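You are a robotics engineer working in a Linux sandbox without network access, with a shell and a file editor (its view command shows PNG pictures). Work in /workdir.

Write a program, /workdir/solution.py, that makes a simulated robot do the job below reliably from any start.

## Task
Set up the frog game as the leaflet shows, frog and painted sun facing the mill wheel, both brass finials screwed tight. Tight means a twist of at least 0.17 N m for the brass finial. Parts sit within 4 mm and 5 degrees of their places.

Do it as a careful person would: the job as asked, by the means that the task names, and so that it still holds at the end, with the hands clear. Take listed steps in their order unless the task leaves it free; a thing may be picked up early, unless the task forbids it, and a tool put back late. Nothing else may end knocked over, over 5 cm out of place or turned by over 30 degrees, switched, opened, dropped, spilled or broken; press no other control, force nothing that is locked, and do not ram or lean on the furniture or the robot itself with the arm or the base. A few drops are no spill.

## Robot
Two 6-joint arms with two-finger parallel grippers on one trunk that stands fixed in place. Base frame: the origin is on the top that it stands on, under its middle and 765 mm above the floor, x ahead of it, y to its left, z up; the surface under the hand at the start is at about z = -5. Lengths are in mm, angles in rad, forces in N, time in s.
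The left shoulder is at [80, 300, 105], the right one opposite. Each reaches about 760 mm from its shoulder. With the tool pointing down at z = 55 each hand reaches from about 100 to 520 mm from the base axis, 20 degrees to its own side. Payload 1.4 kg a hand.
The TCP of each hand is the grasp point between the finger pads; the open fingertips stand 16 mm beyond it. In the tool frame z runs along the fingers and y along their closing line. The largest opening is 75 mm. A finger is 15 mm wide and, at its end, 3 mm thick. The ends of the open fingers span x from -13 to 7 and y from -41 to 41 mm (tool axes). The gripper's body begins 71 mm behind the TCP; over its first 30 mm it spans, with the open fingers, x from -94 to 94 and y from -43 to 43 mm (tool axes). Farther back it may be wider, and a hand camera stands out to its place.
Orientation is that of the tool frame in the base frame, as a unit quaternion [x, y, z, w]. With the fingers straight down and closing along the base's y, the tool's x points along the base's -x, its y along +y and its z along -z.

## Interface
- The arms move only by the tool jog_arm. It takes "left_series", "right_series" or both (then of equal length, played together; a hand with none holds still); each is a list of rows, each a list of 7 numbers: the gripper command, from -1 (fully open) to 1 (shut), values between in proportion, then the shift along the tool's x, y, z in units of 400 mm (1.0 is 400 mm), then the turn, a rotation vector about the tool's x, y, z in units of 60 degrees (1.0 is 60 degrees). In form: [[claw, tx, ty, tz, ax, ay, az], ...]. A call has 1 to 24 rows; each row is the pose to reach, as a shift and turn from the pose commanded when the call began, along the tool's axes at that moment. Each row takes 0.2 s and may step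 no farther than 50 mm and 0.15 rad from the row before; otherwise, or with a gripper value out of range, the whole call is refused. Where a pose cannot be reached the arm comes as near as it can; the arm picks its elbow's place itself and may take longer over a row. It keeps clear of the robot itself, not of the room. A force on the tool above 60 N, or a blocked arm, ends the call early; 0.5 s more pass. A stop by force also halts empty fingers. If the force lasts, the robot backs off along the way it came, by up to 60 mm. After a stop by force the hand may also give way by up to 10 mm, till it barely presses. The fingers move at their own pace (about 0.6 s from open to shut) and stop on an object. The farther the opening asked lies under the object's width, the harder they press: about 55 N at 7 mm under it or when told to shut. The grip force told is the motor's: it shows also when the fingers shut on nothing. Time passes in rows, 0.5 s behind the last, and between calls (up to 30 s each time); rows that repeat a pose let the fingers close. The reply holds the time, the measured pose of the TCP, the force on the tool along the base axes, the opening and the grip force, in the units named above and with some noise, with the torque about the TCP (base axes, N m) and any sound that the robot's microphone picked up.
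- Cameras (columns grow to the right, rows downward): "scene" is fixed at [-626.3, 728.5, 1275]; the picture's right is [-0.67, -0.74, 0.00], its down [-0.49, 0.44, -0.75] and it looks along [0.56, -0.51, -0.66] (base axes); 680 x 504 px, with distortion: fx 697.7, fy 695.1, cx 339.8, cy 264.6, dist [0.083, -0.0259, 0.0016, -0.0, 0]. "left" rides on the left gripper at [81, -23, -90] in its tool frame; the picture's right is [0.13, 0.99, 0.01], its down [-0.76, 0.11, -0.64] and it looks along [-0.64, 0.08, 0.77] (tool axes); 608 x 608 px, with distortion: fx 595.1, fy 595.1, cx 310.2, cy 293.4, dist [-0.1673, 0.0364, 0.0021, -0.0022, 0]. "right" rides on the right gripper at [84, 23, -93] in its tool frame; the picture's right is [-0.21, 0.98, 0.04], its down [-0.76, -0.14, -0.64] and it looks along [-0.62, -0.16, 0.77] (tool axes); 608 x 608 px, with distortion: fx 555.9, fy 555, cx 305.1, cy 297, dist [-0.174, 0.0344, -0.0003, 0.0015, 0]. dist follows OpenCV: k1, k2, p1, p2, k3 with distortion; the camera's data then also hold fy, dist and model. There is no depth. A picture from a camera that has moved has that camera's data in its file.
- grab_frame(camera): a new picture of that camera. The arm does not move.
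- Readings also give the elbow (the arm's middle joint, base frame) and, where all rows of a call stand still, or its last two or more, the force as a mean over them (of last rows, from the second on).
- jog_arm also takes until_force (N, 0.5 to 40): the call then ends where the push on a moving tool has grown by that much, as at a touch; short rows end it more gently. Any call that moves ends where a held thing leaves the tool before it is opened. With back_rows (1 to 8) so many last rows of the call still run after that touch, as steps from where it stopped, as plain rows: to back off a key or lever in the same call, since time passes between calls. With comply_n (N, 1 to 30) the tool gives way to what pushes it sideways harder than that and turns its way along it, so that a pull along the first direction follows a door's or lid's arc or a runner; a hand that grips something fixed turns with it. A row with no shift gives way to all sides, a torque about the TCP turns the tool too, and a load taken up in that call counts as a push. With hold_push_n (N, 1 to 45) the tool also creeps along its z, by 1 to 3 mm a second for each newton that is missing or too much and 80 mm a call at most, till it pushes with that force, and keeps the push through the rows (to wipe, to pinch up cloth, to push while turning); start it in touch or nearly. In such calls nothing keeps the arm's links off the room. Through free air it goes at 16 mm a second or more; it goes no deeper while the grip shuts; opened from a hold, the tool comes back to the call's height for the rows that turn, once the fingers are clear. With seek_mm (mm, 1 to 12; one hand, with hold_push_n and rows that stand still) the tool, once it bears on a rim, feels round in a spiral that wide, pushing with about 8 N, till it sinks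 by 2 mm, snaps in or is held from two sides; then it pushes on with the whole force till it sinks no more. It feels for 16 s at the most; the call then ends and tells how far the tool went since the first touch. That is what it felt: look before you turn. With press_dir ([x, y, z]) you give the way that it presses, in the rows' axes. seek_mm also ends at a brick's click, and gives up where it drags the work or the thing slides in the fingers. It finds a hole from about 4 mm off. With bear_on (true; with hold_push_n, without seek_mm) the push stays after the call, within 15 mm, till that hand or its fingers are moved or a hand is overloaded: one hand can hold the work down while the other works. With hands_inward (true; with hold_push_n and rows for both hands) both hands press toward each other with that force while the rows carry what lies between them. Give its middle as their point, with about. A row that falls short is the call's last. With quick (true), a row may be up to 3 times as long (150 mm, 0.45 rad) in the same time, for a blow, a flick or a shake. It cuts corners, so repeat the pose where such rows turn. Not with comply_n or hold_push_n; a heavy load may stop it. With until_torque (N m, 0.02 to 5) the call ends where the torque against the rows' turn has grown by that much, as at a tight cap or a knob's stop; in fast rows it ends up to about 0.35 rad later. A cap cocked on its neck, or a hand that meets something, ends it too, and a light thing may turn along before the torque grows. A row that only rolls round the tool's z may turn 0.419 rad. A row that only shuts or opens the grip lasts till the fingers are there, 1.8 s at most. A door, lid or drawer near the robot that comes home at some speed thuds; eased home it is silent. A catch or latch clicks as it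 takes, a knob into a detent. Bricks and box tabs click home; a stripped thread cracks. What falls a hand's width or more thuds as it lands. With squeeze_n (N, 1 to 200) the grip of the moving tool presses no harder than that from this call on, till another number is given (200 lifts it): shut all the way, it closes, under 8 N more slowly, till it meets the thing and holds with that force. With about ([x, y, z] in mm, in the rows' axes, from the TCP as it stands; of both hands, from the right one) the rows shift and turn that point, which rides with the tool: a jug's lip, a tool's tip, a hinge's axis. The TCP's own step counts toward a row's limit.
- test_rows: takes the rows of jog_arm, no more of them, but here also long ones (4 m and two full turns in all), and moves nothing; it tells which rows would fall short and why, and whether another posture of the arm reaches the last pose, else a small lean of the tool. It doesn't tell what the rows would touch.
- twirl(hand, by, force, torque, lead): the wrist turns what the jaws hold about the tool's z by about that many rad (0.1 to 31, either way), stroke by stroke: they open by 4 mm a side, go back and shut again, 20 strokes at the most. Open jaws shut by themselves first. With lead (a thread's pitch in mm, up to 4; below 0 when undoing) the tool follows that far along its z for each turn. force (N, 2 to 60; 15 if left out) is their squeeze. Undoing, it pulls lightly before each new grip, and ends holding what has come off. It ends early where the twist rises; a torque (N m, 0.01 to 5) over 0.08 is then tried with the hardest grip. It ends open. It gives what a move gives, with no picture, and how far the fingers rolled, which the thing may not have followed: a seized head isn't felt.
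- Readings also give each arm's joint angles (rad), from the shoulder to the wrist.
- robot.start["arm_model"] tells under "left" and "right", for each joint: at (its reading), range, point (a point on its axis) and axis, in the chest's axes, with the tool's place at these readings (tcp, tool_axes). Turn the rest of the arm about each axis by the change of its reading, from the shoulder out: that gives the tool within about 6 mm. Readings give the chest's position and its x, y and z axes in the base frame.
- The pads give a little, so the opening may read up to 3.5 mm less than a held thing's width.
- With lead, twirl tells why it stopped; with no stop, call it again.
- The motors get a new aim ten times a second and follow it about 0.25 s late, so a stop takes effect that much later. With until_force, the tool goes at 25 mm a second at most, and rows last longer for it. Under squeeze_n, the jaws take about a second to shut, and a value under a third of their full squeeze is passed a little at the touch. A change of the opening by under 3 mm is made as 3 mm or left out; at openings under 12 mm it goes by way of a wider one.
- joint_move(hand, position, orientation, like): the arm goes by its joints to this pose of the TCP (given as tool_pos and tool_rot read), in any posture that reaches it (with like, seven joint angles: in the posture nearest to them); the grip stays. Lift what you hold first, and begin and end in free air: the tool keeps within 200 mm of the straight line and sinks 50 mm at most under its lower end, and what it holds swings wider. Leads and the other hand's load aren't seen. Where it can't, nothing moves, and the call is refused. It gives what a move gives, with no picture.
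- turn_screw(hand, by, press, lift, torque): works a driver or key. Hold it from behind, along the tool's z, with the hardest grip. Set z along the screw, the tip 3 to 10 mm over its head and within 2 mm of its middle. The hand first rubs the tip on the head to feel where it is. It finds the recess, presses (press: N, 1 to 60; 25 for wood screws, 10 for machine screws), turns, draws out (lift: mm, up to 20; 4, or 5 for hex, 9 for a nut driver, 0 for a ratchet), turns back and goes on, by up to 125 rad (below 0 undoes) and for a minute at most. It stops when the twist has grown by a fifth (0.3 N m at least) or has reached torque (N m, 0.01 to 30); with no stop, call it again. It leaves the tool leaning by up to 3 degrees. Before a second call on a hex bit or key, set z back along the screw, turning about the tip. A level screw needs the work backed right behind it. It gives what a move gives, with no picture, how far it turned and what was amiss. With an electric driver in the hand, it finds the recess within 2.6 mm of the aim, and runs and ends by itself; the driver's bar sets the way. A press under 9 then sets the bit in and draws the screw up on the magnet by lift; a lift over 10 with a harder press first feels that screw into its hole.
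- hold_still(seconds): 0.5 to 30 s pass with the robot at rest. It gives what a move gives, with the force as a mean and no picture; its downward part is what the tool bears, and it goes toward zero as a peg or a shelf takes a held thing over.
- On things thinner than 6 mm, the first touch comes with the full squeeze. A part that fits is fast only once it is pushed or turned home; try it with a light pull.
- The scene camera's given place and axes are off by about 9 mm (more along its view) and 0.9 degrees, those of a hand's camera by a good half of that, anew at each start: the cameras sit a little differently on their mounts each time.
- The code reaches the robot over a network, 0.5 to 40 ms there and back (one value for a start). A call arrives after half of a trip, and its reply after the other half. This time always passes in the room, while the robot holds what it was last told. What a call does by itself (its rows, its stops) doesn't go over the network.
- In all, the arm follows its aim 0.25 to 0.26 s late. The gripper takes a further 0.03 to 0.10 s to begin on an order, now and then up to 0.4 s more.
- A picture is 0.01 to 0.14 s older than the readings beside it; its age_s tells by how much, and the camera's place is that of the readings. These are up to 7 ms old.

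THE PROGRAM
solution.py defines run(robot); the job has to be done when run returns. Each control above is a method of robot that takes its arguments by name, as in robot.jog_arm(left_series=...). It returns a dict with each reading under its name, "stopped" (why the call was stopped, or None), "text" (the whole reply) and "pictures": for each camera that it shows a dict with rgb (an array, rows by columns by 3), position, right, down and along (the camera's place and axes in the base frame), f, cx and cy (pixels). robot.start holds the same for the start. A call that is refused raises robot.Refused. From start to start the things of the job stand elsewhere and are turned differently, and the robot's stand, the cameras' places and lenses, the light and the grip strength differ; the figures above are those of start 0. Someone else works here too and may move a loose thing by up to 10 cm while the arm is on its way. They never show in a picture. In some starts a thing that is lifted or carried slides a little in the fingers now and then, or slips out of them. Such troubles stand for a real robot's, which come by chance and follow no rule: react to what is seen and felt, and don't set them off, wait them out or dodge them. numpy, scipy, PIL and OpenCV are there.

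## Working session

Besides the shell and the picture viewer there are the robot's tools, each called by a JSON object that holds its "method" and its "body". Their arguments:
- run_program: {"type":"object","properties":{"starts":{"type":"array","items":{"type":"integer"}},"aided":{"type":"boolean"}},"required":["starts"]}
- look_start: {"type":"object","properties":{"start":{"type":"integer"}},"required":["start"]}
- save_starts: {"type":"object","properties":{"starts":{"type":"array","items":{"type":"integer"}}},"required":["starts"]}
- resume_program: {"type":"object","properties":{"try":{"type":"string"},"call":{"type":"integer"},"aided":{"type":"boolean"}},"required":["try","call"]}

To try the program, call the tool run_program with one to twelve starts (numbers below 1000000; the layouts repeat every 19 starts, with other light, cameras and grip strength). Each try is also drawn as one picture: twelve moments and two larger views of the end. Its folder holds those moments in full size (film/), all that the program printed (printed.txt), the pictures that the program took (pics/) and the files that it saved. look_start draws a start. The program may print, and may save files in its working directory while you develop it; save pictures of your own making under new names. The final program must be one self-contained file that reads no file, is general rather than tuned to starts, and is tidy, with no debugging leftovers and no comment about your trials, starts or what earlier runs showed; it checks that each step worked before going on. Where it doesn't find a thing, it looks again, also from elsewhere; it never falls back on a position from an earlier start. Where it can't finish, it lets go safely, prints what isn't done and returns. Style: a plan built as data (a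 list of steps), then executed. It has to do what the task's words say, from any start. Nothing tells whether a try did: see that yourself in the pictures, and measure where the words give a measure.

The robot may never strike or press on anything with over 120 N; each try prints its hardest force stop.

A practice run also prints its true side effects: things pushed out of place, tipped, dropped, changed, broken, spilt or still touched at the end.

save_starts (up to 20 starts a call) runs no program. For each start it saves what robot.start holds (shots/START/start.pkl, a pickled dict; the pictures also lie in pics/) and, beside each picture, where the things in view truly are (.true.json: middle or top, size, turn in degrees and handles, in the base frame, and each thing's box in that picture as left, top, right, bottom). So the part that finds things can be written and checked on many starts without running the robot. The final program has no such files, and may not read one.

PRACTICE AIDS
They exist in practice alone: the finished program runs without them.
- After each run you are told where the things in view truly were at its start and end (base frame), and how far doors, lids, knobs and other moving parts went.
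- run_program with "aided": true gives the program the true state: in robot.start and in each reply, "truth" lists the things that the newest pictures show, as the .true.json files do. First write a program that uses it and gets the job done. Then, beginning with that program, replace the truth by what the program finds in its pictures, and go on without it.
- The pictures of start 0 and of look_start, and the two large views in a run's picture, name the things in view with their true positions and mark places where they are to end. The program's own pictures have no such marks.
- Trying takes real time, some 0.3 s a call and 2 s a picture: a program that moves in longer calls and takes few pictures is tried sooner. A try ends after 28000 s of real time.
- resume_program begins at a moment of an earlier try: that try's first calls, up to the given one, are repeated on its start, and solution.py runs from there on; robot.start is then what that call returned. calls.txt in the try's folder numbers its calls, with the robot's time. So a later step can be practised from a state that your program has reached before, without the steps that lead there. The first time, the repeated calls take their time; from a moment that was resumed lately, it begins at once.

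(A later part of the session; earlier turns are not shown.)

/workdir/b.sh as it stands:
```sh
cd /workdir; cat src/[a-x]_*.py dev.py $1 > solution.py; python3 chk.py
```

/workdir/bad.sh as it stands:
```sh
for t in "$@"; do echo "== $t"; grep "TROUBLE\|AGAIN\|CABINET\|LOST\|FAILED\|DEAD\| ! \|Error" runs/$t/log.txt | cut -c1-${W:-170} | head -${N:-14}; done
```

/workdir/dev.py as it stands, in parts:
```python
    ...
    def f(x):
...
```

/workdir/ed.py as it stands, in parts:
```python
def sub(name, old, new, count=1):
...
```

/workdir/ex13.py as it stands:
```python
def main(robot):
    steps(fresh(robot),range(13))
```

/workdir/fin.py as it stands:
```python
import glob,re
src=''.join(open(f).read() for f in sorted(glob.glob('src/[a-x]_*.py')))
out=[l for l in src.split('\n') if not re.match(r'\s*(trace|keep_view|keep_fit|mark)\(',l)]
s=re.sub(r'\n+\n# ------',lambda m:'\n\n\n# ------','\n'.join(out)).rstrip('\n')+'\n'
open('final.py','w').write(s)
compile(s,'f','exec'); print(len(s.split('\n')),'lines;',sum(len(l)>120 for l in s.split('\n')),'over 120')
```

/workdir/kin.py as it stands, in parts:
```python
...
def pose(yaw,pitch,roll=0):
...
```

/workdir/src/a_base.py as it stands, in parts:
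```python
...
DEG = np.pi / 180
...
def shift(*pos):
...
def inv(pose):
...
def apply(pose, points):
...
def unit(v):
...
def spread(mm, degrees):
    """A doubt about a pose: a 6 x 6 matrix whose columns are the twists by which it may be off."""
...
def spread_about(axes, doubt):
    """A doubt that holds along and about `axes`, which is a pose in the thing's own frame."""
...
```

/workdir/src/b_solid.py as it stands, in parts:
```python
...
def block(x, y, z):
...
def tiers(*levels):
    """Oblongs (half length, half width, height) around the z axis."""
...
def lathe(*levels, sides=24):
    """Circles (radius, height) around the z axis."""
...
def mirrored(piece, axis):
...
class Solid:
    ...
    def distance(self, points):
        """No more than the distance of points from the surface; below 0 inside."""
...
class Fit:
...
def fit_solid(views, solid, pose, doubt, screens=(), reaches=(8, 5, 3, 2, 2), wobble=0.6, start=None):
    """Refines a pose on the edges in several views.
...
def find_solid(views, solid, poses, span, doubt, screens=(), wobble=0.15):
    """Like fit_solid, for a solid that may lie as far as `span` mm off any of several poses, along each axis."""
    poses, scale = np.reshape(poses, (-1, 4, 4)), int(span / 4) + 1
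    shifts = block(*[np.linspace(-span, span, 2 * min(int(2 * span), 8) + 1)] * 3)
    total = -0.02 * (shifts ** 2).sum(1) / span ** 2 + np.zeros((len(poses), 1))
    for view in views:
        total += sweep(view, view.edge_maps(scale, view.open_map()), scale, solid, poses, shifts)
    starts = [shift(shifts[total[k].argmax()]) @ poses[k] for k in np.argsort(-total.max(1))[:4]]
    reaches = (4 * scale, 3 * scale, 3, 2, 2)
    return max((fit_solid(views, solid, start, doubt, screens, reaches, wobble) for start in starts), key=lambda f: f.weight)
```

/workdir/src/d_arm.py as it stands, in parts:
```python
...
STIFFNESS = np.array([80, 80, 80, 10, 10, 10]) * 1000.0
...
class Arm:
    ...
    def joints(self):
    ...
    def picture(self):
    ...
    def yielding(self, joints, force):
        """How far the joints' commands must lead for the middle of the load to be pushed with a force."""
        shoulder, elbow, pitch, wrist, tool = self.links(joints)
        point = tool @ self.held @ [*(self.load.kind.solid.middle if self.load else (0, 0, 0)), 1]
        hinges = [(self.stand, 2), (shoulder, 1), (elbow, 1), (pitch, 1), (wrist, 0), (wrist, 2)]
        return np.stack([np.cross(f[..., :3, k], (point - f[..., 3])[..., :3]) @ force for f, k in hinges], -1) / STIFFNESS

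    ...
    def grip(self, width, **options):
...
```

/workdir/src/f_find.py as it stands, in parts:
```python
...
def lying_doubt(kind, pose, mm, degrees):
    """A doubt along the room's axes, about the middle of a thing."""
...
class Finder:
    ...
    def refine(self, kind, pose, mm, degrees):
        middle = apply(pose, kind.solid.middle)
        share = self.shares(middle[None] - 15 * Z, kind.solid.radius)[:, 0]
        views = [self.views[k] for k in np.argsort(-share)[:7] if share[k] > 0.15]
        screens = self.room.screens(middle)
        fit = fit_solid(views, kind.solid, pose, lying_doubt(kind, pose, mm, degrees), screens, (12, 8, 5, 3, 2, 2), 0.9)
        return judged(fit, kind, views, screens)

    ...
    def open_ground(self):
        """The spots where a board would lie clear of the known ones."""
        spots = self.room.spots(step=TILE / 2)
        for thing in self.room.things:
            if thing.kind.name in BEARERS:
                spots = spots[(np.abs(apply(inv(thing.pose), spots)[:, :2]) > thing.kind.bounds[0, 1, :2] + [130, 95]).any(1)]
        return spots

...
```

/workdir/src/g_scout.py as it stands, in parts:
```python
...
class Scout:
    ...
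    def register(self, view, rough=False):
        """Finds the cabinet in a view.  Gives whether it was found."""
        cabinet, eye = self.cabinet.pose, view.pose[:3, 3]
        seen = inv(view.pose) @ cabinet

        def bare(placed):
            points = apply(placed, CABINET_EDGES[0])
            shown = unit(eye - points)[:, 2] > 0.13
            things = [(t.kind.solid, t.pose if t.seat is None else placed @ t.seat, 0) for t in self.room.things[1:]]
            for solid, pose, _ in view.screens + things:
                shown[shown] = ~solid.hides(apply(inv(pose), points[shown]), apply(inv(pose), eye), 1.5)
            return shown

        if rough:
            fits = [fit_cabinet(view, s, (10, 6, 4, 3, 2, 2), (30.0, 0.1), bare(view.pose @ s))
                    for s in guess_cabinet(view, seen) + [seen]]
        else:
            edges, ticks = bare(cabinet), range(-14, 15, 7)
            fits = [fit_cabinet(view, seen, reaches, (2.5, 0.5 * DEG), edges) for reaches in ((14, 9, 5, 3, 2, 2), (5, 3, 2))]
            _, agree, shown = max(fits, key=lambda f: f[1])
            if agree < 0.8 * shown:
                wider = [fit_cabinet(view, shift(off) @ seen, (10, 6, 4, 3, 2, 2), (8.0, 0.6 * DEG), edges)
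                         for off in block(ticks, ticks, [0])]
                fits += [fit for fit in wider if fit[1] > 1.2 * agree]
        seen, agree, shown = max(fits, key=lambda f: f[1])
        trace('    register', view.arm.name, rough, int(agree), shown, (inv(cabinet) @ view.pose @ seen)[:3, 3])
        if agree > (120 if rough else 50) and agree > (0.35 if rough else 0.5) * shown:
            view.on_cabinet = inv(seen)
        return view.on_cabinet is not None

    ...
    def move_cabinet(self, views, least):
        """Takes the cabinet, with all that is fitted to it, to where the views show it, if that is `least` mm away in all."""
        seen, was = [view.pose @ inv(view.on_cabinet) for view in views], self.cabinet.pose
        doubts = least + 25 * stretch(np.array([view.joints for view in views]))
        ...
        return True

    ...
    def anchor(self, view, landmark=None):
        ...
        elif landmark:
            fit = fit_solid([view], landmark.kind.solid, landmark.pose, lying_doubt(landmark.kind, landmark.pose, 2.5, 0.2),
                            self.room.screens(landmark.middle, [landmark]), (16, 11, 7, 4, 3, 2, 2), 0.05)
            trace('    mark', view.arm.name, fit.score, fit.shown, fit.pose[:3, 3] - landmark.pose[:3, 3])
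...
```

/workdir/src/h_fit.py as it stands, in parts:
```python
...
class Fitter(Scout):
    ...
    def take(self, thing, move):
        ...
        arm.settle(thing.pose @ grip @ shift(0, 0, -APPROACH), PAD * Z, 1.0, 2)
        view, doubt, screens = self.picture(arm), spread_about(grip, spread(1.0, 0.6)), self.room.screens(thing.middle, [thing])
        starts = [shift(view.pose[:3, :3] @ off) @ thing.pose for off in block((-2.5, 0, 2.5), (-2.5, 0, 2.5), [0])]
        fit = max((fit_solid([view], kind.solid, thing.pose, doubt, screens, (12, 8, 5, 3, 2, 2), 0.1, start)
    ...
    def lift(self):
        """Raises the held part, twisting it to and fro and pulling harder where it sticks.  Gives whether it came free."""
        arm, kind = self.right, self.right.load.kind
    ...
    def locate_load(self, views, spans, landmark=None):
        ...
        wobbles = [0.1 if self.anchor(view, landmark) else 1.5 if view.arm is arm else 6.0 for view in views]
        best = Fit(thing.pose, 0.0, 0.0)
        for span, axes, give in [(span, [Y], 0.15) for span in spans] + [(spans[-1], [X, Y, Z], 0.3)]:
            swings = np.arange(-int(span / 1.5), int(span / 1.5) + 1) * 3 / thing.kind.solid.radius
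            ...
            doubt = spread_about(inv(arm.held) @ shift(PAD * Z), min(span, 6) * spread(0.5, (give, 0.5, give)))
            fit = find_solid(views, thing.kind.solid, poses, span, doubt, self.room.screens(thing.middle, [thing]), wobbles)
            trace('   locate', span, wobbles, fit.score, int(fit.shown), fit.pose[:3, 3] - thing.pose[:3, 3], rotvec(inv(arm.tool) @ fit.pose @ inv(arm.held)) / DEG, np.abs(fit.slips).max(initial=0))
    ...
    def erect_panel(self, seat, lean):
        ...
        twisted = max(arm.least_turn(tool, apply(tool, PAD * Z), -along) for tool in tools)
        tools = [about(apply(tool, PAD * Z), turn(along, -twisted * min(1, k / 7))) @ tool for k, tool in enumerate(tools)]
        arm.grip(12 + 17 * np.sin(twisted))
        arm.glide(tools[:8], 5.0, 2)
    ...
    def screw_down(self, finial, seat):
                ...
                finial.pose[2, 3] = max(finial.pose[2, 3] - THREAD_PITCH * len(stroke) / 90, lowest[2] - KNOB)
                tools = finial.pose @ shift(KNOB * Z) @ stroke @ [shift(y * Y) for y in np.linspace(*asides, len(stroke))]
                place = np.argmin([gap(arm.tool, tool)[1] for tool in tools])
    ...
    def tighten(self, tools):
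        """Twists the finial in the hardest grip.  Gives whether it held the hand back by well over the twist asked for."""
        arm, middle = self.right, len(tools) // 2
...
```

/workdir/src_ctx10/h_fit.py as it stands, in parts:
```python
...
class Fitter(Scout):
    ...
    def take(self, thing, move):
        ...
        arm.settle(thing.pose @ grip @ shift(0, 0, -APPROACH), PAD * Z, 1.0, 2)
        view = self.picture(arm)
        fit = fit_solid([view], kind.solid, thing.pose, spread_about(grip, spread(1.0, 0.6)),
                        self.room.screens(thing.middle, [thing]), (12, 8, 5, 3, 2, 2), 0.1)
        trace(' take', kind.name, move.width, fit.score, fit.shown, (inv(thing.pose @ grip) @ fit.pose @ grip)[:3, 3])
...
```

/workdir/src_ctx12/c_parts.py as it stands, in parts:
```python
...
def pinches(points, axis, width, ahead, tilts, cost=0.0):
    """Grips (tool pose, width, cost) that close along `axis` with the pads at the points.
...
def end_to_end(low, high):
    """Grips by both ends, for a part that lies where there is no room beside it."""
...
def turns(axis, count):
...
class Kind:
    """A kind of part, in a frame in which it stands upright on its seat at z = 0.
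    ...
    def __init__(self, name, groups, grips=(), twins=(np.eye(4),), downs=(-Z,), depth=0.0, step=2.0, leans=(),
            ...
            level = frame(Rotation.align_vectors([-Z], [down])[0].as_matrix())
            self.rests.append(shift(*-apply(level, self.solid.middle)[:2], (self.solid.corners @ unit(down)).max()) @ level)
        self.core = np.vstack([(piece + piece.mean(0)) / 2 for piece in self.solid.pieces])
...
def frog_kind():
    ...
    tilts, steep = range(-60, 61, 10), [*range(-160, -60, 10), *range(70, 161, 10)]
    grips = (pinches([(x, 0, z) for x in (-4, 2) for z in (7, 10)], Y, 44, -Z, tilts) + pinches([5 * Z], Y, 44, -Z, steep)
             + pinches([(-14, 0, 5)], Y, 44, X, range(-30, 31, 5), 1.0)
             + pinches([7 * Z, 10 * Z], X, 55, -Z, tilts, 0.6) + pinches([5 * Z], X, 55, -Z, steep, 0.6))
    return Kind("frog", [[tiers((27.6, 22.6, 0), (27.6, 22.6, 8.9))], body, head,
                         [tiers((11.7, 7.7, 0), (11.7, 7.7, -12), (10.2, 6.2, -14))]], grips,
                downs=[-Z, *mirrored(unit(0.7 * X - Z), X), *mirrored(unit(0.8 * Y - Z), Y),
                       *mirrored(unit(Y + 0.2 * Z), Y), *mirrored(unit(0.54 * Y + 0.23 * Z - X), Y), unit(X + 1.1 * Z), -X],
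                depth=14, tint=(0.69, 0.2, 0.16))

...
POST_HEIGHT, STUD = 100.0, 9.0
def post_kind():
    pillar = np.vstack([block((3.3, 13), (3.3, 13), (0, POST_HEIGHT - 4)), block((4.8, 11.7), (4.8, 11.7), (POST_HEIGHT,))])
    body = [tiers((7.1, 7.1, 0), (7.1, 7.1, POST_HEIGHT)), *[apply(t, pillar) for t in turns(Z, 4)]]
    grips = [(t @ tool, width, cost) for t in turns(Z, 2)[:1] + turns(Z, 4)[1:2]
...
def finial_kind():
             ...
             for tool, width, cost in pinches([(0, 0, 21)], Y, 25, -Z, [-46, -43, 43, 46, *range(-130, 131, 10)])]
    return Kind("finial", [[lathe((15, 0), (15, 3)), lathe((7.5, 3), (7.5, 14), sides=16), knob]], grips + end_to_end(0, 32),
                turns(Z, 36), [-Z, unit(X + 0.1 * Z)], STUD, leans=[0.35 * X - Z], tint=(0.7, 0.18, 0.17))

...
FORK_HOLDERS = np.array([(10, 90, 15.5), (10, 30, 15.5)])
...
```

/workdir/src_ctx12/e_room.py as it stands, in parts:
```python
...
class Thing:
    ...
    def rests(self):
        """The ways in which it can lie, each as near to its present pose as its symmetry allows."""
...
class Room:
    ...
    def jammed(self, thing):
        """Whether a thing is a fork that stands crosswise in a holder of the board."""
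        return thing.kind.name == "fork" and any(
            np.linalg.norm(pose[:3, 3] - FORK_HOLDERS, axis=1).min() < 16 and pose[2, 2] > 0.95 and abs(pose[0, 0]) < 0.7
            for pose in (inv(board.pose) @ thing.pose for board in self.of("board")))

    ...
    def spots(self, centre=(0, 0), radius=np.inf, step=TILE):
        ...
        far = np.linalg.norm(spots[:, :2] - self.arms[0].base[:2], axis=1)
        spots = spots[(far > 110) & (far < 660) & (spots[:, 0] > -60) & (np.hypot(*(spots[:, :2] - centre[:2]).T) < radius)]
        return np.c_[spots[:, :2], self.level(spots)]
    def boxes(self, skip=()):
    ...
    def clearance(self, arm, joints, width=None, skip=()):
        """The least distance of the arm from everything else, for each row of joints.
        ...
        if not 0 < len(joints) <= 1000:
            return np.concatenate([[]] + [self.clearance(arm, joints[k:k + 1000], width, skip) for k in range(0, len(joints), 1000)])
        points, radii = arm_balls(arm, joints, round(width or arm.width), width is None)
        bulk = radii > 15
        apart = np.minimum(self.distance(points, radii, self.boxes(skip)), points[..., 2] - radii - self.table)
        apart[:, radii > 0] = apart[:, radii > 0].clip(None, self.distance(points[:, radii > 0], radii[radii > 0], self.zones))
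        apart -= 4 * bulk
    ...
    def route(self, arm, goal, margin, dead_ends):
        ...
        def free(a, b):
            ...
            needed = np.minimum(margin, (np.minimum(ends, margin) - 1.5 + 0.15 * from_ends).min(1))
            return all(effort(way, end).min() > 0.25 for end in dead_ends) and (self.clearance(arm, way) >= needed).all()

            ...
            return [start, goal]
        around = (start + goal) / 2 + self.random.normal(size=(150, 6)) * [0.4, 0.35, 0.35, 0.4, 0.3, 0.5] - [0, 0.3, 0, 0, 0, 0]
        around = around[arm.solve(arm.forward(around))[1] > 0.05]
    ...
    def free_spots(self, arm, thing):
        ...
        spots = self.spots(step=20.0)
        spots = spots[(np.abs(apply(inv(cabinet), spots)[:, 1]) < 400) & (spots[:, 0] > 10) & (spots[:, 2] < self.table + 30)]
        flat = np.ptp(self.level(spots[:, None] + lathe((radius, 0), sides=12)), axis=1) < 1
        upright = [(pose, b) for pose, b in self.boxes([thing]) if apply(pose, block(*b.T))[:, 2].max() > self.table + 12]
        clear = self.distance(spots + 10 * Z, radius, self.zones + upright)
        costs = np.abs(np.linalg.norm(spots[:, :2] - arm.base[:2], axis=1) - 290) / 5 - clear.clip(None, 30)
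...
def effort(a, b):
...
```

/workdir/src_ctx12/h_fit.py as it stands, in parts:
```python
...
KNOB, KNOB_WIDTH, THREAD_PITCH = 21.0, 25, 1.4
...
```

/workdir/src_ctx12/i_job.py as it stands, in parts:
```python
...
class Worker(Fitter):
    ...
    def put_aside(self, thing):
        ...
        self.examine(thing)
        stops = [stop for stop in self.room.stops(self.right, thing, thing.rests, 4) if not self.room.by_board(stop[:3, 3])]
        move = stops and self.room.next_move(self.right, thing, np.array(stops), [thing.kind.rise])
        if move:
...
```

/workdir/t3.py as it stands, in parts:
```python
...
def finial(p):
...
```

```bash
cd /workdir && cat > e5.py <<'EOF'
from ed import *
sub('b_s','''    return max((fit_solid(views, solid, start, doubt, screens, reaches, wobble) for start in starts), key=lambda f: f.weight)''',
'''    fits = [fit_solid(views, solid, start, doubt, screens, reaches, wobble) for start in starts]
    return max(fits, key=lambda f: f.weight)''')
sub('c','''            self.rests.append(shift(*-apply(level, self.solid.middle)[:2], (self.solid.corners @ unit(down)).max()) @ level)''',
'''            height = (self.solid.corners @ unit(down)).max()
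            self.rests.append(shift(*-apply(level, self.solid.middle)[:2], height) @ level)''')
sub('c','''Y, 44, -Z, tilts) + pinches([5 * Z], Y, 44, -Z, steep)
             + pinches([(-14''','''Y, 44, -Z, tilts)
             + pinches([5 * Z], Y, 44, -Z, steep) + pinches([(-14''')
sub('c','''    return Kind("frog", [[tiers((27.6, 22.6, 0), (27.6, 22.6, 8.9))], body, head,
                         [tiers((11.7, 7.7, 0), (11.7, 7.7, -12), (10.2, 6.2, -14))]], grips,
                downs=[-Z, *mirrored(unit(0.7 * X - Z), X), *mirrored(unit(0.8 * Y - Z), Y),
                       *mirrored(unit(Y + 0.2 * Z), Y), *mirrored(unit(0.54 * Y + 0.23 * Z - X), Y), unit(X + 1.1 * Z), -X],
                depth=14, tint=(0.69, 0.2, 0.16))''','''    plinth, peg = tiers((27.6, 22.6, 0), (27.6, 22.6, 8.9)), tiers((11.7, 7.7, 0), (11.7, 7.7, -12), (10.2, 6.2, -14))
    downs = [-Z, *mirrored(unit(0.7 * X - Z), X), *mirrored(unit(0.8 * Y - Z), Y), *mirrored(unit(Y + 0.2 * Z), Y),
             *mirrored(unit(0.54 * Y + 0.23 * Z - X), Y), unit(X + 1.1 * Z), -X]
    return Kind("frog", [[plinth], body, head, [peg]], grips, downs=downs, depth=14, tint=(0.69, 0.2, 0.16))''')
sub('c','''(0, POST_HEIGHT - 4)), block((4.8''','''(0, POST_HEIGHT - 4)),
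                        block((4.8''')
sub('c','''    return Kind("finial", [[lathe((15, 0), (15, 3)), lathe((7.5, 3), (7.5, 14), sides=16), knob]], grips + end_to_end(0, 32),
                turns(Z, 36), [-Z, unit(X + 0.1 * Z)], STUD, leans''','''    foot, neck = lathe((15, 0), (15, 3)), lathe((7.5, 3), (7.5, 14), sides=16)
    return Kind("finial", [[foot, neck, knob]], grips + end_to_end(0, 32),
                turns(Z, 36), [-Z, unit(X + 0.1 * Z)], STUD, leans''')
sub('d','''        return np.stack([np.cross(f[..., :3, k], (point - f[..., 3])[..., :3]) @ force for f, k in hinges], -1) / STIFFNESS''',
'''        torques = [np.cross(f[..., :3, k], (point - f[..., 3])[..., :3]) @ force for f, k in hinges]
        return np.stack(torques, -1) / STIFFNESS''')
sub('e','''        return thing.kind.name == "fork" and any(
            np.linalg.norm(pose[:3, 3] - FORK_HOLDERS, axis=1).min() < 16 and pose[2, 2] > 0.95 and abs(pose[0, 0]) < 0.7
''','''        return thing.kind.name == "fork" and thing.pose[2, 2] > 0.95 and any(
            np.linalg.norm(pose[:3, 3] - FORK_HOLDERS, axis=1).min() < 16 and abs(pose[0, 0]) < 0.7
''')
sub('e','''        spots = spots[(far > 110) & (far < 660) & (spots[:, 0] > -60) & (np.hypot(*(spots[:, :2] - centre[:2]).T) < radius)]''',
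'''        within = np.linalg.norm(spots[:, :2] - centre[:2], axis=1) < radius
        spots = spots[(far > 110) & (far < 660) & (spots[:, 0] > -60) & within]''')
sub('e','''            return np.concatenate([[]] + [self.clearance(arm, joints[k:k + 1000], width, skip) for k in range(0, len(joints), 1000)])''',
'''            batches = [joints[k:k + 1000] for k in range(0, len(joints), 1000)]
            return np.concatenate([[]] + [self.clearance(arm, batch, width, skip) for batch in batches])''')
sub('e','''        bulk = radii > 15
''','''        robot, bulk = radii > 0, radii > 15
''')
sub('e','''apart[:, radii > 0] = apart[:, radii > 0].clip(None, self.distance(points[:, radii > 0], radii[radii > 0], self.zones))''',
'''apart[:, robot] = apart[:, robot].clip(None, self.distance(points[:, robot], radii[robot], self.zones))''')
sub('e','''            return all(effort(way, end).min() > 0.25 for end in dead_ends) and (self.clearance(arm, way) >= needed).all()''',
'''            return (all(effort(way, end).min() > 0.25 for end in dead_ends)
                    and (self.clearance(arm, way) >= needed).all())''')
sub('e','''        around = (start + goal) / 2 + self.random.normal(size=(150, 6)) * [0.4, 0.35, 0.35, 0.4, 0.3, 0.5] - [0, 0.3, 0, 0, 0, 0]''',
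'''        around = self.random.normal((start + goal) / 2 - [0, 0.3, 0, 0, 0, 0], [0.4, 0.35, 0.35, 0.4, 0.3, 0.5], (150, 6))'''.replace('(start + goal) / 2 - [0, 0.3, 0, 0, 0, 0]','midway').replace('        around','        midway = (start + goal) / 2 - [0, 0.3, 0, 0, 0, 0]\n        around'))
sub('e','''        spots = spots[(np.abs(apply(inv(cabinet), spots)[:, 1]) < 400) & (spots[:, 0] > 10) & (spots[:, 2] < self.table + 30)]''',
'''        aside = np.abs(apply(inv(cabinet), spots)[:, 1])
        spots = spots[(aside < 400) & (spots[:, 0] > 10) & (spots[:, 2] < self.table + 30)]''')
sub('e','''self.boxes([thing]) if apply(pose, block(*b.T))''','''self.boxes([thing])
                   if apply(pose, block(*b.T))''')
sub('f','''        screens = self.room.screens(middle)
        fit = fit_solid(views, kind.solid, pose, lying_doubt(kind, pose, mm, degrees), screens,''','''        doubt, screens = lying_doubt(kind, pose, mm, degrees), self.room.screens(middle)
        fit = fit_solid(views, kind.solid, pose, doubt, screens,''')
sub('f','''                spots = spots[(np.abs(apply(inv(thing.pose), spots)[:, :2]) > thing.kind.bounds[0, 1, :2] + [130, 95]).any(1)]''',
'''                beyond = np.abs(apply(inv(thing.pose), spots)[:, :2]) - thing.kind.bounds[0, 1, :2]
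                spots = spots[(beyond > [130, 95]).any(1)]''')
sub('g','''(2.5, 0.5 * DEG), edges) for reaches''','''(2.5, 0.5 * DEG), edges)
                    for reaches''')
sub('g','''"""Takes the cabinet, with all that is fitted to it, to where the views show it, if that is `least` mm away in all."""''',
'''"""Takes the cabinet and its fittings to where the views show it, if that is `least` mm away in all of them."""''')
sub('g','''            fit = fit_solid([view], landmark.kind.solid, landmark.pose, lying_doubt(landmark.kind, landmark.pose, 2.5, 0.2),
                            self.room.screens(landmark.middle, [landmark]), (16, 11, 7, 4, 3, 2, 2), 0.05)''',
'''            doubt = lying_doubt(landmark.kind, landmark.pose, 2.5, 0.2)
            screens = self.room.screens(landmark.middle, [landmark])
            fit = fit_solid([view], landmark.kind.solid, landmark.pose, doubt, screens, (16, 11, 7, 4, 3, 2, 2), 0.05)''')
sub('h','''        view, doubt, screens = self.picture(arm), spread_about(grip, spread(1.0, 0.6)), self.room.screens(thing.middle, [thing])
''','''        view = self.picture(arm)
        doubt, screens = spread_about(grip, spread(1.0, 0.6)), self.room.screens(thing.middle, [thing])
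''')
sub('h','''"""Raises the held part, twisting it to and fro and pulling harder where it sticks.  Gives whether it came free."""''',
'''"""Raises the held part, twisting it and pulling harder where it sticks.  Gives whether it came free."""''')
sub('h','''        best = Fit(thing.pose, 0.0, 0.0)
''','''        best, screens = Fit(thing.pose, 0.0, 0.0), self.room.screens(thing.middle, [thing])
''')
sub('h','''span, doubt, self.room.screens(thing.middle, [thing]), wobbles)''','''span, doubt, screens, wobbles)''')
sub('h',''' @ tool for k, tool in enumerate(tools)]''',''' @ tool
                 for k, tool in enumerate(tools)]''')
sub('h','''                tools = finial.pose @ shift(KNOB * Z) @ stroke @ [shift(y * Y) for y in np.linspace(*asides, len(stroke))]''',
'''                centring = [shift(aside * Y) for aside in np.linspace(*asides, len(stroke))]
                tools = finial.pose @ shift(KNOB * Z) @ stroke @ centring''')
sub('h','''"""Twists the finial in the hardest grip.  Gives whether it held the hand back by well over the twist asked for."""''',
'''"""Twists the finial in the hardest grip.  Gives whether it withstood well over the twist asked for.

        The joints are springs, so the twist shows in how far the hand lags behind its command.
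        """''')
sub('i','''thing.rests, 4) if not''','''thing.rests, 4)
                 if not''')
EOF
python3 e5.py; python3 fin.py; sh b.sh ex13.py
```

```text
2515 lines; 2 over 120
ATTR? min 1368
ATTR? min 1003
ATTR? clip 1369
```

```bash
cd /workdir && grep -H "sits.*False\|TROUBLE\|DEAD\|CABINET" runs/05[034]*/log.txt | grep -v "sits [a-z]* rrrr" | sed 's/runs\///; s/\/log.txt//' | cut -c1-130; cat bad.sh
```

```text
050_start61:462 TROUBLE no grip brings the bridge to its place
050_start61:469 TROUBLE no grip brings the bridge to its place
050_start61:477 TROUBLE no grip brings the bridge to its place
050_start61:484 TROUBLE no grip brings the bridge to its place
050_start61:492 TROUBLE no grip brings the bridge to its place
050_start61:499 TROUBLE no grip brings the bridge to its place
050_start61:507 TROUBLE no grip brings the bridge to its place
050_start61:514 TROUBLE no grip brings the bridge to its place
050_start61:522 TROUBLE no grip brings the bridge to its place
050_start61:529 TROUBLE no grip brings the bridge to its place
050_start65:326 TROUBLE the wheel has moved
050_start65:336 TROUBLE the wheel has moved
050_start65:535 TROUBLE the bridge finds no way into its seat
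050_start67:369 TROUBLE the fingers missed the bridge
050_start67:383 TROUBLE the fingers missed the bridge
050_start67:455 DEAD END right [-0.1 -1.1 2.8 0.4 -0.0 -0.1] [-0.9 -0.2 2.5 0.4 0.6 -1.2]
050_start67:457 DEAD END right [-0.1 -1.1 2.8 0.4 -0.0 -0.1] [-0.9 -0.0 2.2 0.6 0.7 -0.4]
050_start67:698  sits panel l 0.53 278 False [0.3 0.3 -1.6] [-1.4 2.1 -1.4]
050_start71:193 TROUBLE the fingers missed the frog
050_start71:194 DEAD END right [1.5 -1.1 2.8 0.7 0.0 -0.7] [1.3 -0.5 2.3 1.1 -0.1 -0.9]
050_start71:423 TROUBLE no grip brings the bridge to its place
050_start71:430 TROUBLE no grip brings the bridge to its place
050_start71:437 TROUBLE no grip brings the bridge to its place
050_start71:444 TROUBLE no grip brings the bridge to its place
050_start71:451 TROUBLE no grip brings the bridge to its place
050_start71:458 TROUBLE no grip brings the bridge to its place
050_start71:465 TROUBLE no grip brings the bridge to its place
050_start71:472 TROUBLE no grip brings the bridge to its place
050_start71:479 TROUBLE no grip brings the bridge to its place
050_start71:486 TROUBLE no grip brings the bridge to its place
053_start87:168 TROUBLE the frog has moved
053_start87:338 TROUBLE the fork can't be gripped where it is
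053_start87:346 TROUBLE the fork can't be gripped where it is
053_start87:355 TROUBLE the fork can't be gripped where it is
053_start87:362 TROUBLE the fork can't be gripped where it is
053_start87:370 TROUBLE the fork can't be gripped where it is
053_start87:376 TROUBLE the fork can't be gripped where it is
053_start87:383 TROUBLE the fork can't be gripped where it is
053_start87:392 TROUBLE the fork can't be gripped where it is
053_start87:399 TROUBLE the fork can't be gripped where it is
053_start87:408 TROUBLE the fork can't be gripped where it is
053_start87:414 TROUBLE the fork can't be gripped where it is
053_start90:198 TROUBLE the frog sits too far askew in the fingers
053_start90:230 TROUBLE the frog sits too far askew in the fingers
053_start90:494 DEAD END right [2.1 -0.4 2.6 1.0 0.5 -1.5] [2.1 -0.4 2.6 0.9 0.5 -1.5]
053_start90:495 TROUBLE the right arm finds no way
053_start90:504 DEAD END right [2.1 -0.5 2.6 1.0 0.5 -1.5] [2.1 -0.4 2.6 0.9 0.5 -1.5]
053_start90:505 TROUBLE the right arm finds no way
053_start92:378 TROUBLE the fork finds no way into its seat
053_start93:382 TROUBLE a frog is not to be found
053_start93:661 TROUBLE the fingers missed the wheel
053_start93:939 TROUBLE a bridge is not to be found
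053_start93:1060 TROUBLE a bridge is not to be found
053_start93:1406 CABINET (6.96 0.00)
053_start93:2028 CABINET (1.88 0.01)
054_start113:507 TROUBLE the bridge sits too far askew in the fingers
054_start87:641 TROUBLE the left arm finds no way
054_start90:870 TROUBLE the finial has moved
054_start95:836 TROUBLE a fence is not to be found
054_start95:969 TROUBLE a fence is not to be found
054_start95:1095 TROUBLE a fence is not to be found
054_start95:1334 TROUBLE a fence is not to be found
054_start95:1429 TROUBLE a fence is not to be found
054_start95:1633 TROUBLE a fence is not to be found
054_start95:1744 TROUBLE a fence is not to be found
054_start95:1849 TROUBLE a fence is not to be found
054_start95:1954 TROUBLE a fence is not to be found
for t in "$@"; do echo "== $t"; grep "TROUBLE\|AGAIN\|CABINET\|LOST\|FAILED\|DEAD\| ! \|Error" runs/$t/log.txt | cut -c1-${W:-170} | head -${N:-14}; done
```

{"method": "run_program", "body": {"starts": [114,115,116,117,118,119,120,121,122], "aided": true}}

```text
start 114: the program ran to its end; ended at 2601 s after 1350 calls; force stops 0; side effects: none; picture: runs/057_start114/film.png
truly, at the start (base frame, mm): frog game cabinet middle [431.0, -191.0, 26.0], turned -88.0 degrees; grooved post middle [228.0, -6.0, 73.0], turned 91.0 degrees; side fence middle [289.0, 118.0, 59.0], turned -86.0 degrees; mill fork middle [364.0, -384.0, 30.0], turned -88.0 degrees; arched bridge middle [172.0, -598.0, 7.0], turned -117.0 degrees; grooved post middle [367.0, 3.0, 73.0], turned 94.0 degrees; side fence middle [293.0, 58.0, 59.0], turned -86.0 degrees; mill fork middle [358.0, -420.0, 29.0], turned 8.0 degrees; arched bridge middle [337.0, -570.0, 12.0], turned 53.0 degrees; sun panel middle [295.0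, 172.0, 70.0], turned -171.0 degrees; mill wheel middle [502.0, -530.0, 20.0], turned -81.0 degrees; brass frog middle [258.0, -418.0, 38.0], turned 92.0 degrees; brass finial middle [513.0, -435.0, 20.0], turned 106.0 degrees; brass finial middle [231.0, -364.0, 20.0], turned 125.0 degrees; unsealed sauce bottle middle [527.0, 358.0, 102.0], turned 55.0 degrees; frog board middle [357.0, -474.0, 11.0], turned -88.0 degrees
truly, at the end (base frame, mm): frog game cabinet middle [432.0, -191.0, 26.0], turned -87.0 degrees; grooved post middle [547.0, -311.0, 97.0], turned 1.0 degrees; side fence middle [447.0, -65.0, 98.0], turned -87.0 degrees; mill fork middle [348.0, -222.0, 68.0], turned 93.0 degrees; arched bridge middle [343.0, -115.0, 69.0], turned 92.0 degrees; grooved post middle [536.0, -61.0, 97.0], turned 92.0 degrees; side fence middle [458.0, -315.0, 98.0], turned -87.0 degrees; mill fork middle [346.0, -168.0, 68.0], turned 93.0 degrees; arched bridge middle [350.0, -275.0, 69.0], turned 92.0 degrees; sun panel middle [541.0, -187.0, 119.0], turned -87.0 degrees; mill wheel middle [348.0, -196.0, 81.0], turned -87.0 degrees; brass frog middle [428.0, -191.0, 76.0], turned -87.0 degrees; brass finial middle [536.0, -61.0, 173.0], turned 104.0 degrees; brass finial middle [547.0, -311.0, 173.0], turned 76.0 degrees; capper bell middle [347.0, 496.0, 260.0], slid to -0.0 (shut 0.0, open 20.0); crown capper middle [347.0, 511.0, 180.0], turned 2.0 degrees
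truly, parts that move: capper bell slides from 0 (shut) to 20 (open) mm: -0 at the start, -0 to -0 on the way, -0 at the end
review []

start 115: the program ran to its end; ended at 2669 s after 1331 calls; force stops 0; side effects: none; picture: runs/057_start115/film.png
truly, at the start (base frame, mm): frog game cabinet middle [439.0, -249.0, 31.0], turned -98.0 degrees; grooved post middle [267.0, -34.0, 78.0], turned 88.0 degrees; side fence middle [340.0, 84.0, 64.0], turned -92.0 degrees; mill fork middle [380.0, -435.0, 34.0], turned 88.0 degrees; arched bridge middle [214.0, -658.0, 17.0], turned 60.0 degrees; grooved post middle [407.0, -38.0, 78.0], turned 88.0 degrees; side fence middle [338.0, 24.0, 64.0], turned -92.0 degrees; mill fork middle [367.0, -517.0, 35.0], turned 180.0 degrees; arched bridge middle [476.0, -636.0, 17.0], turned -3.0 degrees; sun panel middle [342.0, 144.0, 77.0], turned 178.0 degrees; mill wheel middle [345.0, -660.0, 25.0], turned 146.0 degrees; brass frog middle [513.0, -569.0, 42.0], turned -38.0 degrees; brass finial middle [358.0, -570.0, 25.0], turned -170.0 degrees; brass finial middle [407.0, -501.0, 25.0], turned 26.0 degrees; crown capper middle [387.0, 438.0, 185.0], turned 0.0 degrees; unsealed sauce bottle middle [567.0, 286.0, 107.0], turned -26.0 degrees
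truly, at the end (base frame, mm): frog game cabinet middle [440.0, -249.0, 31.0], turned -98.0 degrees; grooved post middle [532.0, -388.0, 102.0], turned -8.0 degrees; side fence middle [477.0, -128.0, 103.0], turned -98.0 degrees; mill fork middle [352.0, -265.0, 73.0], turned 82.0 degrees; arched bridge middle [344.0, -317.0, 74.0], turned 82.0 degrees; grooved post middle [565.0, -140.0, 102.0], turned 81.0 degrees; side fence middle [443.0, -376.0, 103.0], turned -97.0 degrees; mill fork middle [359.0, -211.0, 73.0], turned -98.0 degrees; arched bridge middle [366.0, -158.0, 74.0], turned 82.0 degrees; sun panel middle [548.0, -264.0, 124.0], turned -98.0 degrees; mill wheel middle [356.0, -238.0, 86.0], turned -98.0 degrees; brass frog middle [436.0, -249.0, 81.0], turned -98.0 degrees; brass finial middle [565.0, -140.0, 178.0], turned -123.0 degrees; brass finial middle [532.0, -388.0, 178.0], turned -1.0 degrees; capper bell middle [387.0, 423.0, 265.0], slid to -0.0 (shut 0.0, open 20.0); crown capper middle [387.0, 438.0, 185.0], turned 0.0 degrees
truly, parts that move: capper bell slides from 0 (shut) to 20 (open) mm: -0 at the start, -0 to -0 on the way, -0 at the end
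review []

start 116: the program ran to its end; ended at 2654 s after 1391 calls; force stops 0; side effects: none; picture: runs/057_start116/film.png
truly, at the start (base frame, mm): frog game cabinet middle [472.0, -211.0, 27.0], turned -85.0 degrees; grooved post middle [302.0, -34.0, 74.0], turned 95.0 degrees; side fence middle [362.0, 91.0, 60.0], turned -85.0 degrees; mill fork middle [412.0, -407.0, 31.0], turned -85.0 degrees; arched bridge middle [224.0, -601.0, 20.0], turned -71.0 degrees; grooved post middle [442.0, -23.0, 74.0], turned 8.0 degrees; side fence middle [367.0, 31.0, 60.0], turned -85.0 degrees; mill fork middle [395.0, -474.0, 30.0], turned -166.0 degrees; arched bridge middle [350.0, -611.0, 13.0], turned -15.0 degrees; sun panel middle [358.0, 151.0, 73.0], turned 5.0 degrees; mill wheel middle [470.0, -469.0, 21.0], turned 95.0 degrees; brass frog middle [364.0, -430.0, 38.0], turned 103.0 degrees; brass finial middle [514.0, -530.0, 21.0], turned 124.0 degrees; brass finial middle [538.0, -433.0, 21.0], turned -150.0 degrees; unsealed sauce bottle middle [593.0, 288.0, 103.0], turned 53.0 degrees; crown capper middle [361.0, 487.0, 181.0], turned 5.0 degrees
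truly, at the end (base frame, mm): frog game cabinet middle [472.0, -211.0, 27.0], turned -85.0 degrees; grooved post middle [591.0, -328.0, 98.0], turned 94.0 degrees; side fence middle [483.0, -85.0, 99.0], turned -85.0 degrees; mill fork middle [389.0, -245.0, 69.0], turned -86.0 degrees; arched bridge middle [393.0, -297.0, 70.0], turned -86.0 degrees; grooved post middle [572.0, -78.0, 98.0], turned 4.0 degrees; side fence middle [503.0, -334.0, 99.0], turned -86.0 degrees; mill fork middle [385.0, -191.0, 69.0], turned -86.0 degrees; arched bridge middle [381.0, -138.0, 70.0], turned 94.0 degrees; sun panel middle [581.0, -203.0, 120.0], turned -85.0 degrees; mill wheel middle [388.0, -218.0, 82.0], turned 94.0 degrees; brass frog middle [469.0, -211.0, 77.0], turned -86.0 degrees; brass finial middle [572.0, -78.0, 174.0], turned 143.0 degrees; brass finial middle [591.0, -328.0, 174.0], turned -180.0 degrees; capper bell middle [363.0, 472.0, 261.0], slid to -0.0 (shut 0.0, open 20.0); crown capper middle [361.0, 487.0, 181.0], turned 5.0 degrees
truly, parts that move: capper bell slides from 0 (shut) to 20 (open) mm: -0 at the start, -0 to -0 on the way, -0 at the end
review []

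start 117: the simulator could not run this start; take another

start 118: the program ran to its end; ended at 5031 s after 2483 calls; force stops 0; side effects: none; picture: runs/057_start118/film.png
truly, at the start (base frame, mm): frog game cabinet middle [377.0, -324.0, 31.0], turned -98.0 degrees; grooved post middle [222.0, -103.0, 79.0], turned -90.0 degrees; side fence middle [290.0, 18.0, 65.0], turned -90.0 degrees; mill fork middle [257.0, -498.0, 34.0], turned 171.0 degrees; arched bridge middle [52.0, -636.0, 25.0], turned -123.0 degrees; grooved post middle [362.0, -102.0, 79.0], turned 90.0 degrees; side fence middle [291.0, -42.0, 65.0], turned -90.0 degrees; mill fork middle [267.0, -561.0, 35.0], turned -108.0 degrees; arched bridge middle [272.0, -598.0, 17.0], turned 21.0 degrees; sun panel middle [290.0, 78.0, 78.0], turned -180.0 degrees; mill wheel middle [392.0, -625.0, 25.0], turned -133.0 degrees; brass frog middle [175.0, -441.0, 34.0], turned 10.0 degrees; brass finial middle [460.0, -547.0, 13.0], turned 83.0 degrees; brass finial middle [374.0, -709.0, 25.0], turned 55.0 degrees; crown capper middle [422.0, 381.0, 185.0], turned -8.0 degrees; frog board middle [253.0, -589.0, 17.0], turned -98.0 degrees
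truly, at the end (base frame, mm): frog game cabinet middle [377.0, -324.0, 31.0], turned -98.0 degrees; grooved post middle [468.0, -464.0, 103.0], turned 171.0 degrees; side fence middle [416.0, -203.0, 104.0], turned -98.0 degrees; mill fork middle [289.0, -339.0, 73.0], turned -98.0 degrees; arched bridge middle [305.0, -233.0, 75.0], turned 82.0 degrees; grooved post middle [504.0, -216.0, 103.0], turned 82.0 degrees; side fence middle [380.0, -451.0, 104.0], turned -98.0 degrees; mill fork middle [297.0, -286.0, 73.0], turned -98.0 degrees; arched bridge middle [282.0, -391.0, 75.0], turned -98.0 degrees; sun panel middle [486.0, -339.0, 125.0], turned -98.0 degrees; mill wheel middle [294.0, -311.0, 86.0], turned 82.0 degrees; brass frog middle [374.0, -324.0, 82.0], turned -98.0 degrees; brass finial middle [434.0, -575.0, 16.0], turned 31.0 degrees; brass finial middle [468.0, -464.0, 178.0], turned 104.0 degrees; capper bell middle [420.0, 367.0, 265.0], slid to -0.0 (shut 0.0, open 20.0); crown capper middle [422.0, 381.0, 185.0], turned -8.0 degrees
truly, parts that move: capper bell slides from 0 (shut) to 20 (open) mm: -0 at the start, -0 to -0 on the way, -0 at the end; capper lever turns from -80 (shut) to 20 (open) degrees: -80 at the start, -80 to -80 on the way, -80 at the end
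FAILED 12 a finial is not to be found

start 119: the program ran to its end; ended at 2576 s after 1334 calls; force stops 0; side effects: none; picture: runs/057_start119/film.png
truly, at the start (base frame, mm): frog game cabinet middle [441.0, -208.0, 29.0], turned -92.0 degrees; grooved post middle [265.0, 7.0, 77.0], turned 87.0 degrees; side fence middle [340.0, 124.0, 63.0], turned -93.0 degrees; mill fork middle [359.0, -395.0, 33.0], turned -92.0 degrees; arched bridge middle [136.0, -536.0, 23.0], turned -110.0 degrees; grooved post middle [405.0, 1.0, 77.0], turned -88.0 degrees; side fence middle [337.0, 64.0, 63.0], turned -93.0 degrees; mill fork middle [357.0, -455.0, 33.0], turned -92.0 degrees; arched bridge middle [314.0, -601.0, 15.0], turned -153.0 degrees; sun panel middle [343.0, 184.0, 76.0], turned 177.0 degrees; mill wheel middle [455.0, -513.0, 23.0], turned 138.0 degrees; brass frog middle [309.0, -403.0, 41.0], turned 174.0 degrees; brass finial middle [188.0, -378.0, 23.0], turned -100.0 degrees; brass finial middle [413.0, -382.0, 23.0], turned -24.0 degrees; unsealed sauce bottle middle [589.0, 276.0, 105.0], turned 25.0 degrees; frog board middle [346.0, -484.0, 15.0], turned -92.0 degrees
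truly, at the end (base frame, mm): frog game cabinet middle [441.0, -208.0, 29.0], turned -92.0 degrees; grooved post middle [546.0, -337.0, 101.0], turned -2.0 degrees; side fence middle [466.0, -83.0, 102.0], turned -92.0 degrees; mill fork middle [355.0, -232.0, 71.0], turned -92.0 degrees; arched bridge middle [353.0, -284.0, 73.0], turned -92.0 degrees; grooved post middle [555.0, -86.0, 101.0], turned -94.0 degrees; side fence middle [457.0, -333.0, 102.0], turned -92.0 degrees; mill fork middle [357.0, -178.0, 71.0], turned -92.0 degrees; arched bridge middle [359.0, -125.0, 73.0], turned 88.0 degrees; sun panel middle [551.0, -212.0, 123.0], turned -92.0 degrees; mill wheel middle [356.0, -205.0, 84.0], turned -92.0 degrees; brass frog middle [438.0, -208.0, 80.0], turned -92.0 degrees; brass finial middle [546.0, -337.0, 176.0], turned -121.0 degrees; brass finial middle [555.0, -86.0, 176.0], turned -70.0 degrees; crown capper middle [410.0, 499.0, 183.0], turned -2.0 degrees; frog board middle [346.0, -484.0, 15.0], turned -92.0 degrees
truly, parts that move: capper bell slides from 0 (shut) to 20 (open) mm: -0 at the start, -0 to -0 on the way, -0 at the end
review []

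start 120: the program ran to its end; ended at 2522 s after 1292 calls; force stops 0; side effects: none; picture: runs/057_start120/film.png
truly, at the start (base frame, mm): frog game cabinet middle [431.0, -278.0, 28.0], turned -89.0 degrees; grooved post middle [243.0, -93.0, 75.0], turned 95.0 degrees; side fence middle [302.0, 32.0, 61.0], turned -85.0 degrees; mill fork middle [336.0, -469.0, 31.0], turned 113.0 degrees; arched bridge middle [173.0, -664.0, 10.0], turned -164.0 degrees; grooved post middle [382.0, -82.0, 75.0], turned 0.0 degrees; side fence middle [307.0, -27.0, 61.0], turned -85.0 degrees; mill fork middle [362.0, -530.0, 32.0], turned -89.0 degrees; arched bridge middle [403.0, -589.0, 14.0], turned -89.0 degrees; sun panel middle [298.0, 92.0, 74.0], turned -175.0 degrees; mill wheel middle [386.0, -668.0, 21.0], turned 176.0 degrees; brass frog middle [250.0, -376.0, 28.0], turned 160.0 degrees; brass finial middle [476.0, -649.0, 22.0], turned 42.0 degrees; brass finial middle [453.0, -509.0, 22.0], turned 78.0 degrees; unsealed sauce bottle middle [511.0, 216.0, 104.0], turned 42.0 degrees; crown capper middle [362.0, 426.0, 182.0], turned 1.0 degrees
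truly, at the end (base frame, mm): frog game cabinet middle [432.0, -278.0, 28.0], turned -89.0 degrees; grooved post middle [544.0, -401.0, 99.0], turned 1.0 degrees; side fence middle [450.0, -152.0, 100.0], turned -89.0 degrees; mill fork middle [348.0, -307.0, 70.0], turned 91.0 degrees; arched bridge middle [345.0, -200.0, 71.0], turned 91.0 degrees; grooved post middle [539.0, -151.0, 99.0], turned 0.0 degrees; side fence middle [455.0, -403.0, 100.0], turned -89.0 degrees; mill fork middle [346.0, -253.0, 70.0], turned -89.0 degrees; arched bridge middle [349.0, -360.0, 71.0], turned 91.0 degrees; sun panel middle [541.0, -276.0, 121.0], turned -89.0 degrees; mill wheel middle [347.0, -280.0, 83.0], turned 91.0 degrees; brass frog middle [429.0, -278.0, 78.0], turned -89.0 degrees; brass finial middle [539.0, -151.0, 175.0], turned 86.0 degrees; brass finial middle [544.0, -401.0, 175.0], turned 75.0 degrees; fence board middle [305.0, 2.0, 16.0], turned -85.0 degrees; frog board middle [352.0, -560.0, 13.0], turned -89.0 degrees
truly, parts that move: capper bell slides from 0 (shut) to 20 (open) mm: -0 at the start, -0 to -0 on the way, -0 at the end
review []

start 121: the program ran to its end; ended at 2692 s after 1394 calls; force stops 0; side effects: none; picture: runs/057_start121/film.png
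truly, at the start (base frame, mm): frog game cabinet middle [451.0, -186.0, 27.0], turned -86.0 degrees; grooved post middle [274.0, 9.0, 75.0], turned 96.0 degrees; side fence middle [330.0, 136.0, 61.0], turned -84.0 degrees; mill fork middle [391.0, -381.0, 31.0], turned -93.0 degrees; arched bridge middle [253.0, -611.0, 13.0], turned -159.0 degrees; grooved post middle [414.0, 25.0, 75.0], turned 2.0 degrees; side fence middle [337.0, 77.0, 61.0], turned -84.0 degrees; mill fork middle [396.0, -441.0, 31.0], turned -95.0 degrees; arched bridge middle [405.0, -496.0, 13.0], turned -85.0 degrees; sun panel middle [324.0, 196.0, 74.0], turned -174.0 degrees; mill wheel middle [505.0, -570.0, 21.0], turned 165.0 degrees; brass frog middle [343.0, -593.0, 39.0], turned -127.0 degrees; brass finial middle [541.0, -477.0, 21.0], turned 175.0 degrees; brass finial middle [532.0, -417.0, 21.0], turned -178.0 degrees; unsealed sauce bottle middle [581.0, 368.0, 104.0], turned -12.0 degrees; fence board middle [334.0, 106.0, 16.0], turned -84.0 degrees
truly, at the end (base frame, mm): frog game cabinet middle [451.0, -186.0, 27.0], turned -86.0 degrees; grooved post middle [571.0, -302.0, 99.0], turned 3.0 degrees; side fence middle [462.0, -60.0, 100.0], turned -85.0 degrees; mill fork middle [369.0, -220.0, 69.0], turned -86.0 degrees; arched bridge middle [361.0, -113.0, 71.0], turned 94.0 degrees; grooved post middle [551.0, -53.0, 99.0], turned -86.0 degrees; side fence middle [481.0, -309.0, 100.0], turned -85.0 degrees; mill fork middle [364.0, -166.0, 69.0], turned -84.0 degrees; arched bridge middle [373.0, -272.0, 71.0], turned 94.0 degrees; sun panel middle [561.0, -178.0, 121.0], turned -85.0 degrees; mill wheel middle [366.0, -193.0, 82.0], turned 95.0 degrees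; brass frog middle [448.0, -187.0, 78.0], turned -86.0 degrees; brass finial middle [551.0, -53.0, 174.0], turned -178.0 degrees; brass finial middle [571.0, -302.0, 174.0], turned 177.0 degrees; frog board middle [381.0, -469.0, 13.0], turned -85.0 degrees
truly, parts that move: capper bell slides from 0 (shut) to 20 (open) mm: -0 at the start, -0 to -0 on the way, -0 at the end
review []

start 122: the program ran to its end; ended at 3646 s after 1874 calls; force stops 0; side effects: none; picture: runs/057_start122/film.png
truly, at the start (base frame, mm): frog game cabinet middle [448.0, -241.0, 27.0], turned -89.0 degrees; grooved post middle [298.0, -33.0, 74.0], turned 4.0 degrees; side fence middle [347.0, 97.0, 60.0], turned -81.0 degrees; mill fork middle [375.0, -432.0, 31.0], turned -89.0 degrees; arched bridge middle [187.0, -637.0, 9.0], turned -35.0 degrees; grooved post middle [436.0, -10.0, 74.0], turned 6.0 degrees; side fence middle [357.0, 38.0, 60.0], turned -81.0 degrees; mill fork middle [376.0, -492.0, 31.0], turned -89.0 degrees; arched bridge middle [442.0, -514.0, 13.0], turned 41.0 degrees; sun panel middle [338.0, 156.0, 73.0], turned 9.0 degrees; mill wheel middle [467.0, -594.0, 20.0], turned -125.0 degrees; brass frog middle [295.0, -519.0, 38.0], turned 56.0 degrees; brass finial middle [245.0, -416.0, 21.0], turned -5.0 degrees; brass finial middle [531.0, -536.0, 21.0], turned -42.0 degrees; unsealed sauce bottle middle [532.0, 306.0, 103.0], turned 54.0 degrees; crown capper middle [384.0, 463.0, 181.0], turned 1.0 degrees
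truly, at the end (base frame, mm): frog game cabinet middle [448.0, -241.0, 27.0], turned -89.0 degrees; grooved post middle [560.0, -365.0, 98.0], turned 1.0 degrees; side fence middle [467.0, -115.0, 99.0], turned -89.0 degrees; mill fork middle [364.0, -269.0, 69.0], turned -89.0 degrees; arched bridge middle [364.0, -323.0, 70.0], turned 91.0 degrees; grooved post middle [556.0, -115.0, 98.0], turned 0.0 degrees; side fence middle [470.0, -366.0, 99.0], turned -89.0 degrees; mill fork middle [363.0, -215.0, 69.0], turned -89.0 degrees; arched bridge middle [362.0, -162.0, 70.0], turned 91.0 degrees; sun panel middle [558.0, -240.0, 120.0], turned -89.0 degrees; mill wheel middle [363.0, -243.0, 82.0], turned 91.0 degrees; brass frog middle [445.0, -241.0, 77.0], turned -89.0 degrees; brass finial middle [560.0, -365.0, 174.0], turned 78.0 degrees; brass finial middle [556.0, -115.0, 174.0], turned 0.0 degrees; capper bell middle [384.0, 448.0, 261.0], slid to -0.0 (shut 0.0, open 20.0); crown capper middle [384.0, 463.0, 181.0], turned 1.0 degrees
truly, parts that move: capper bell slides from 0 (shut) to 20 (open) mm: -0 at the start, -0 to -0 on the way, -0 at the end
review []
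```

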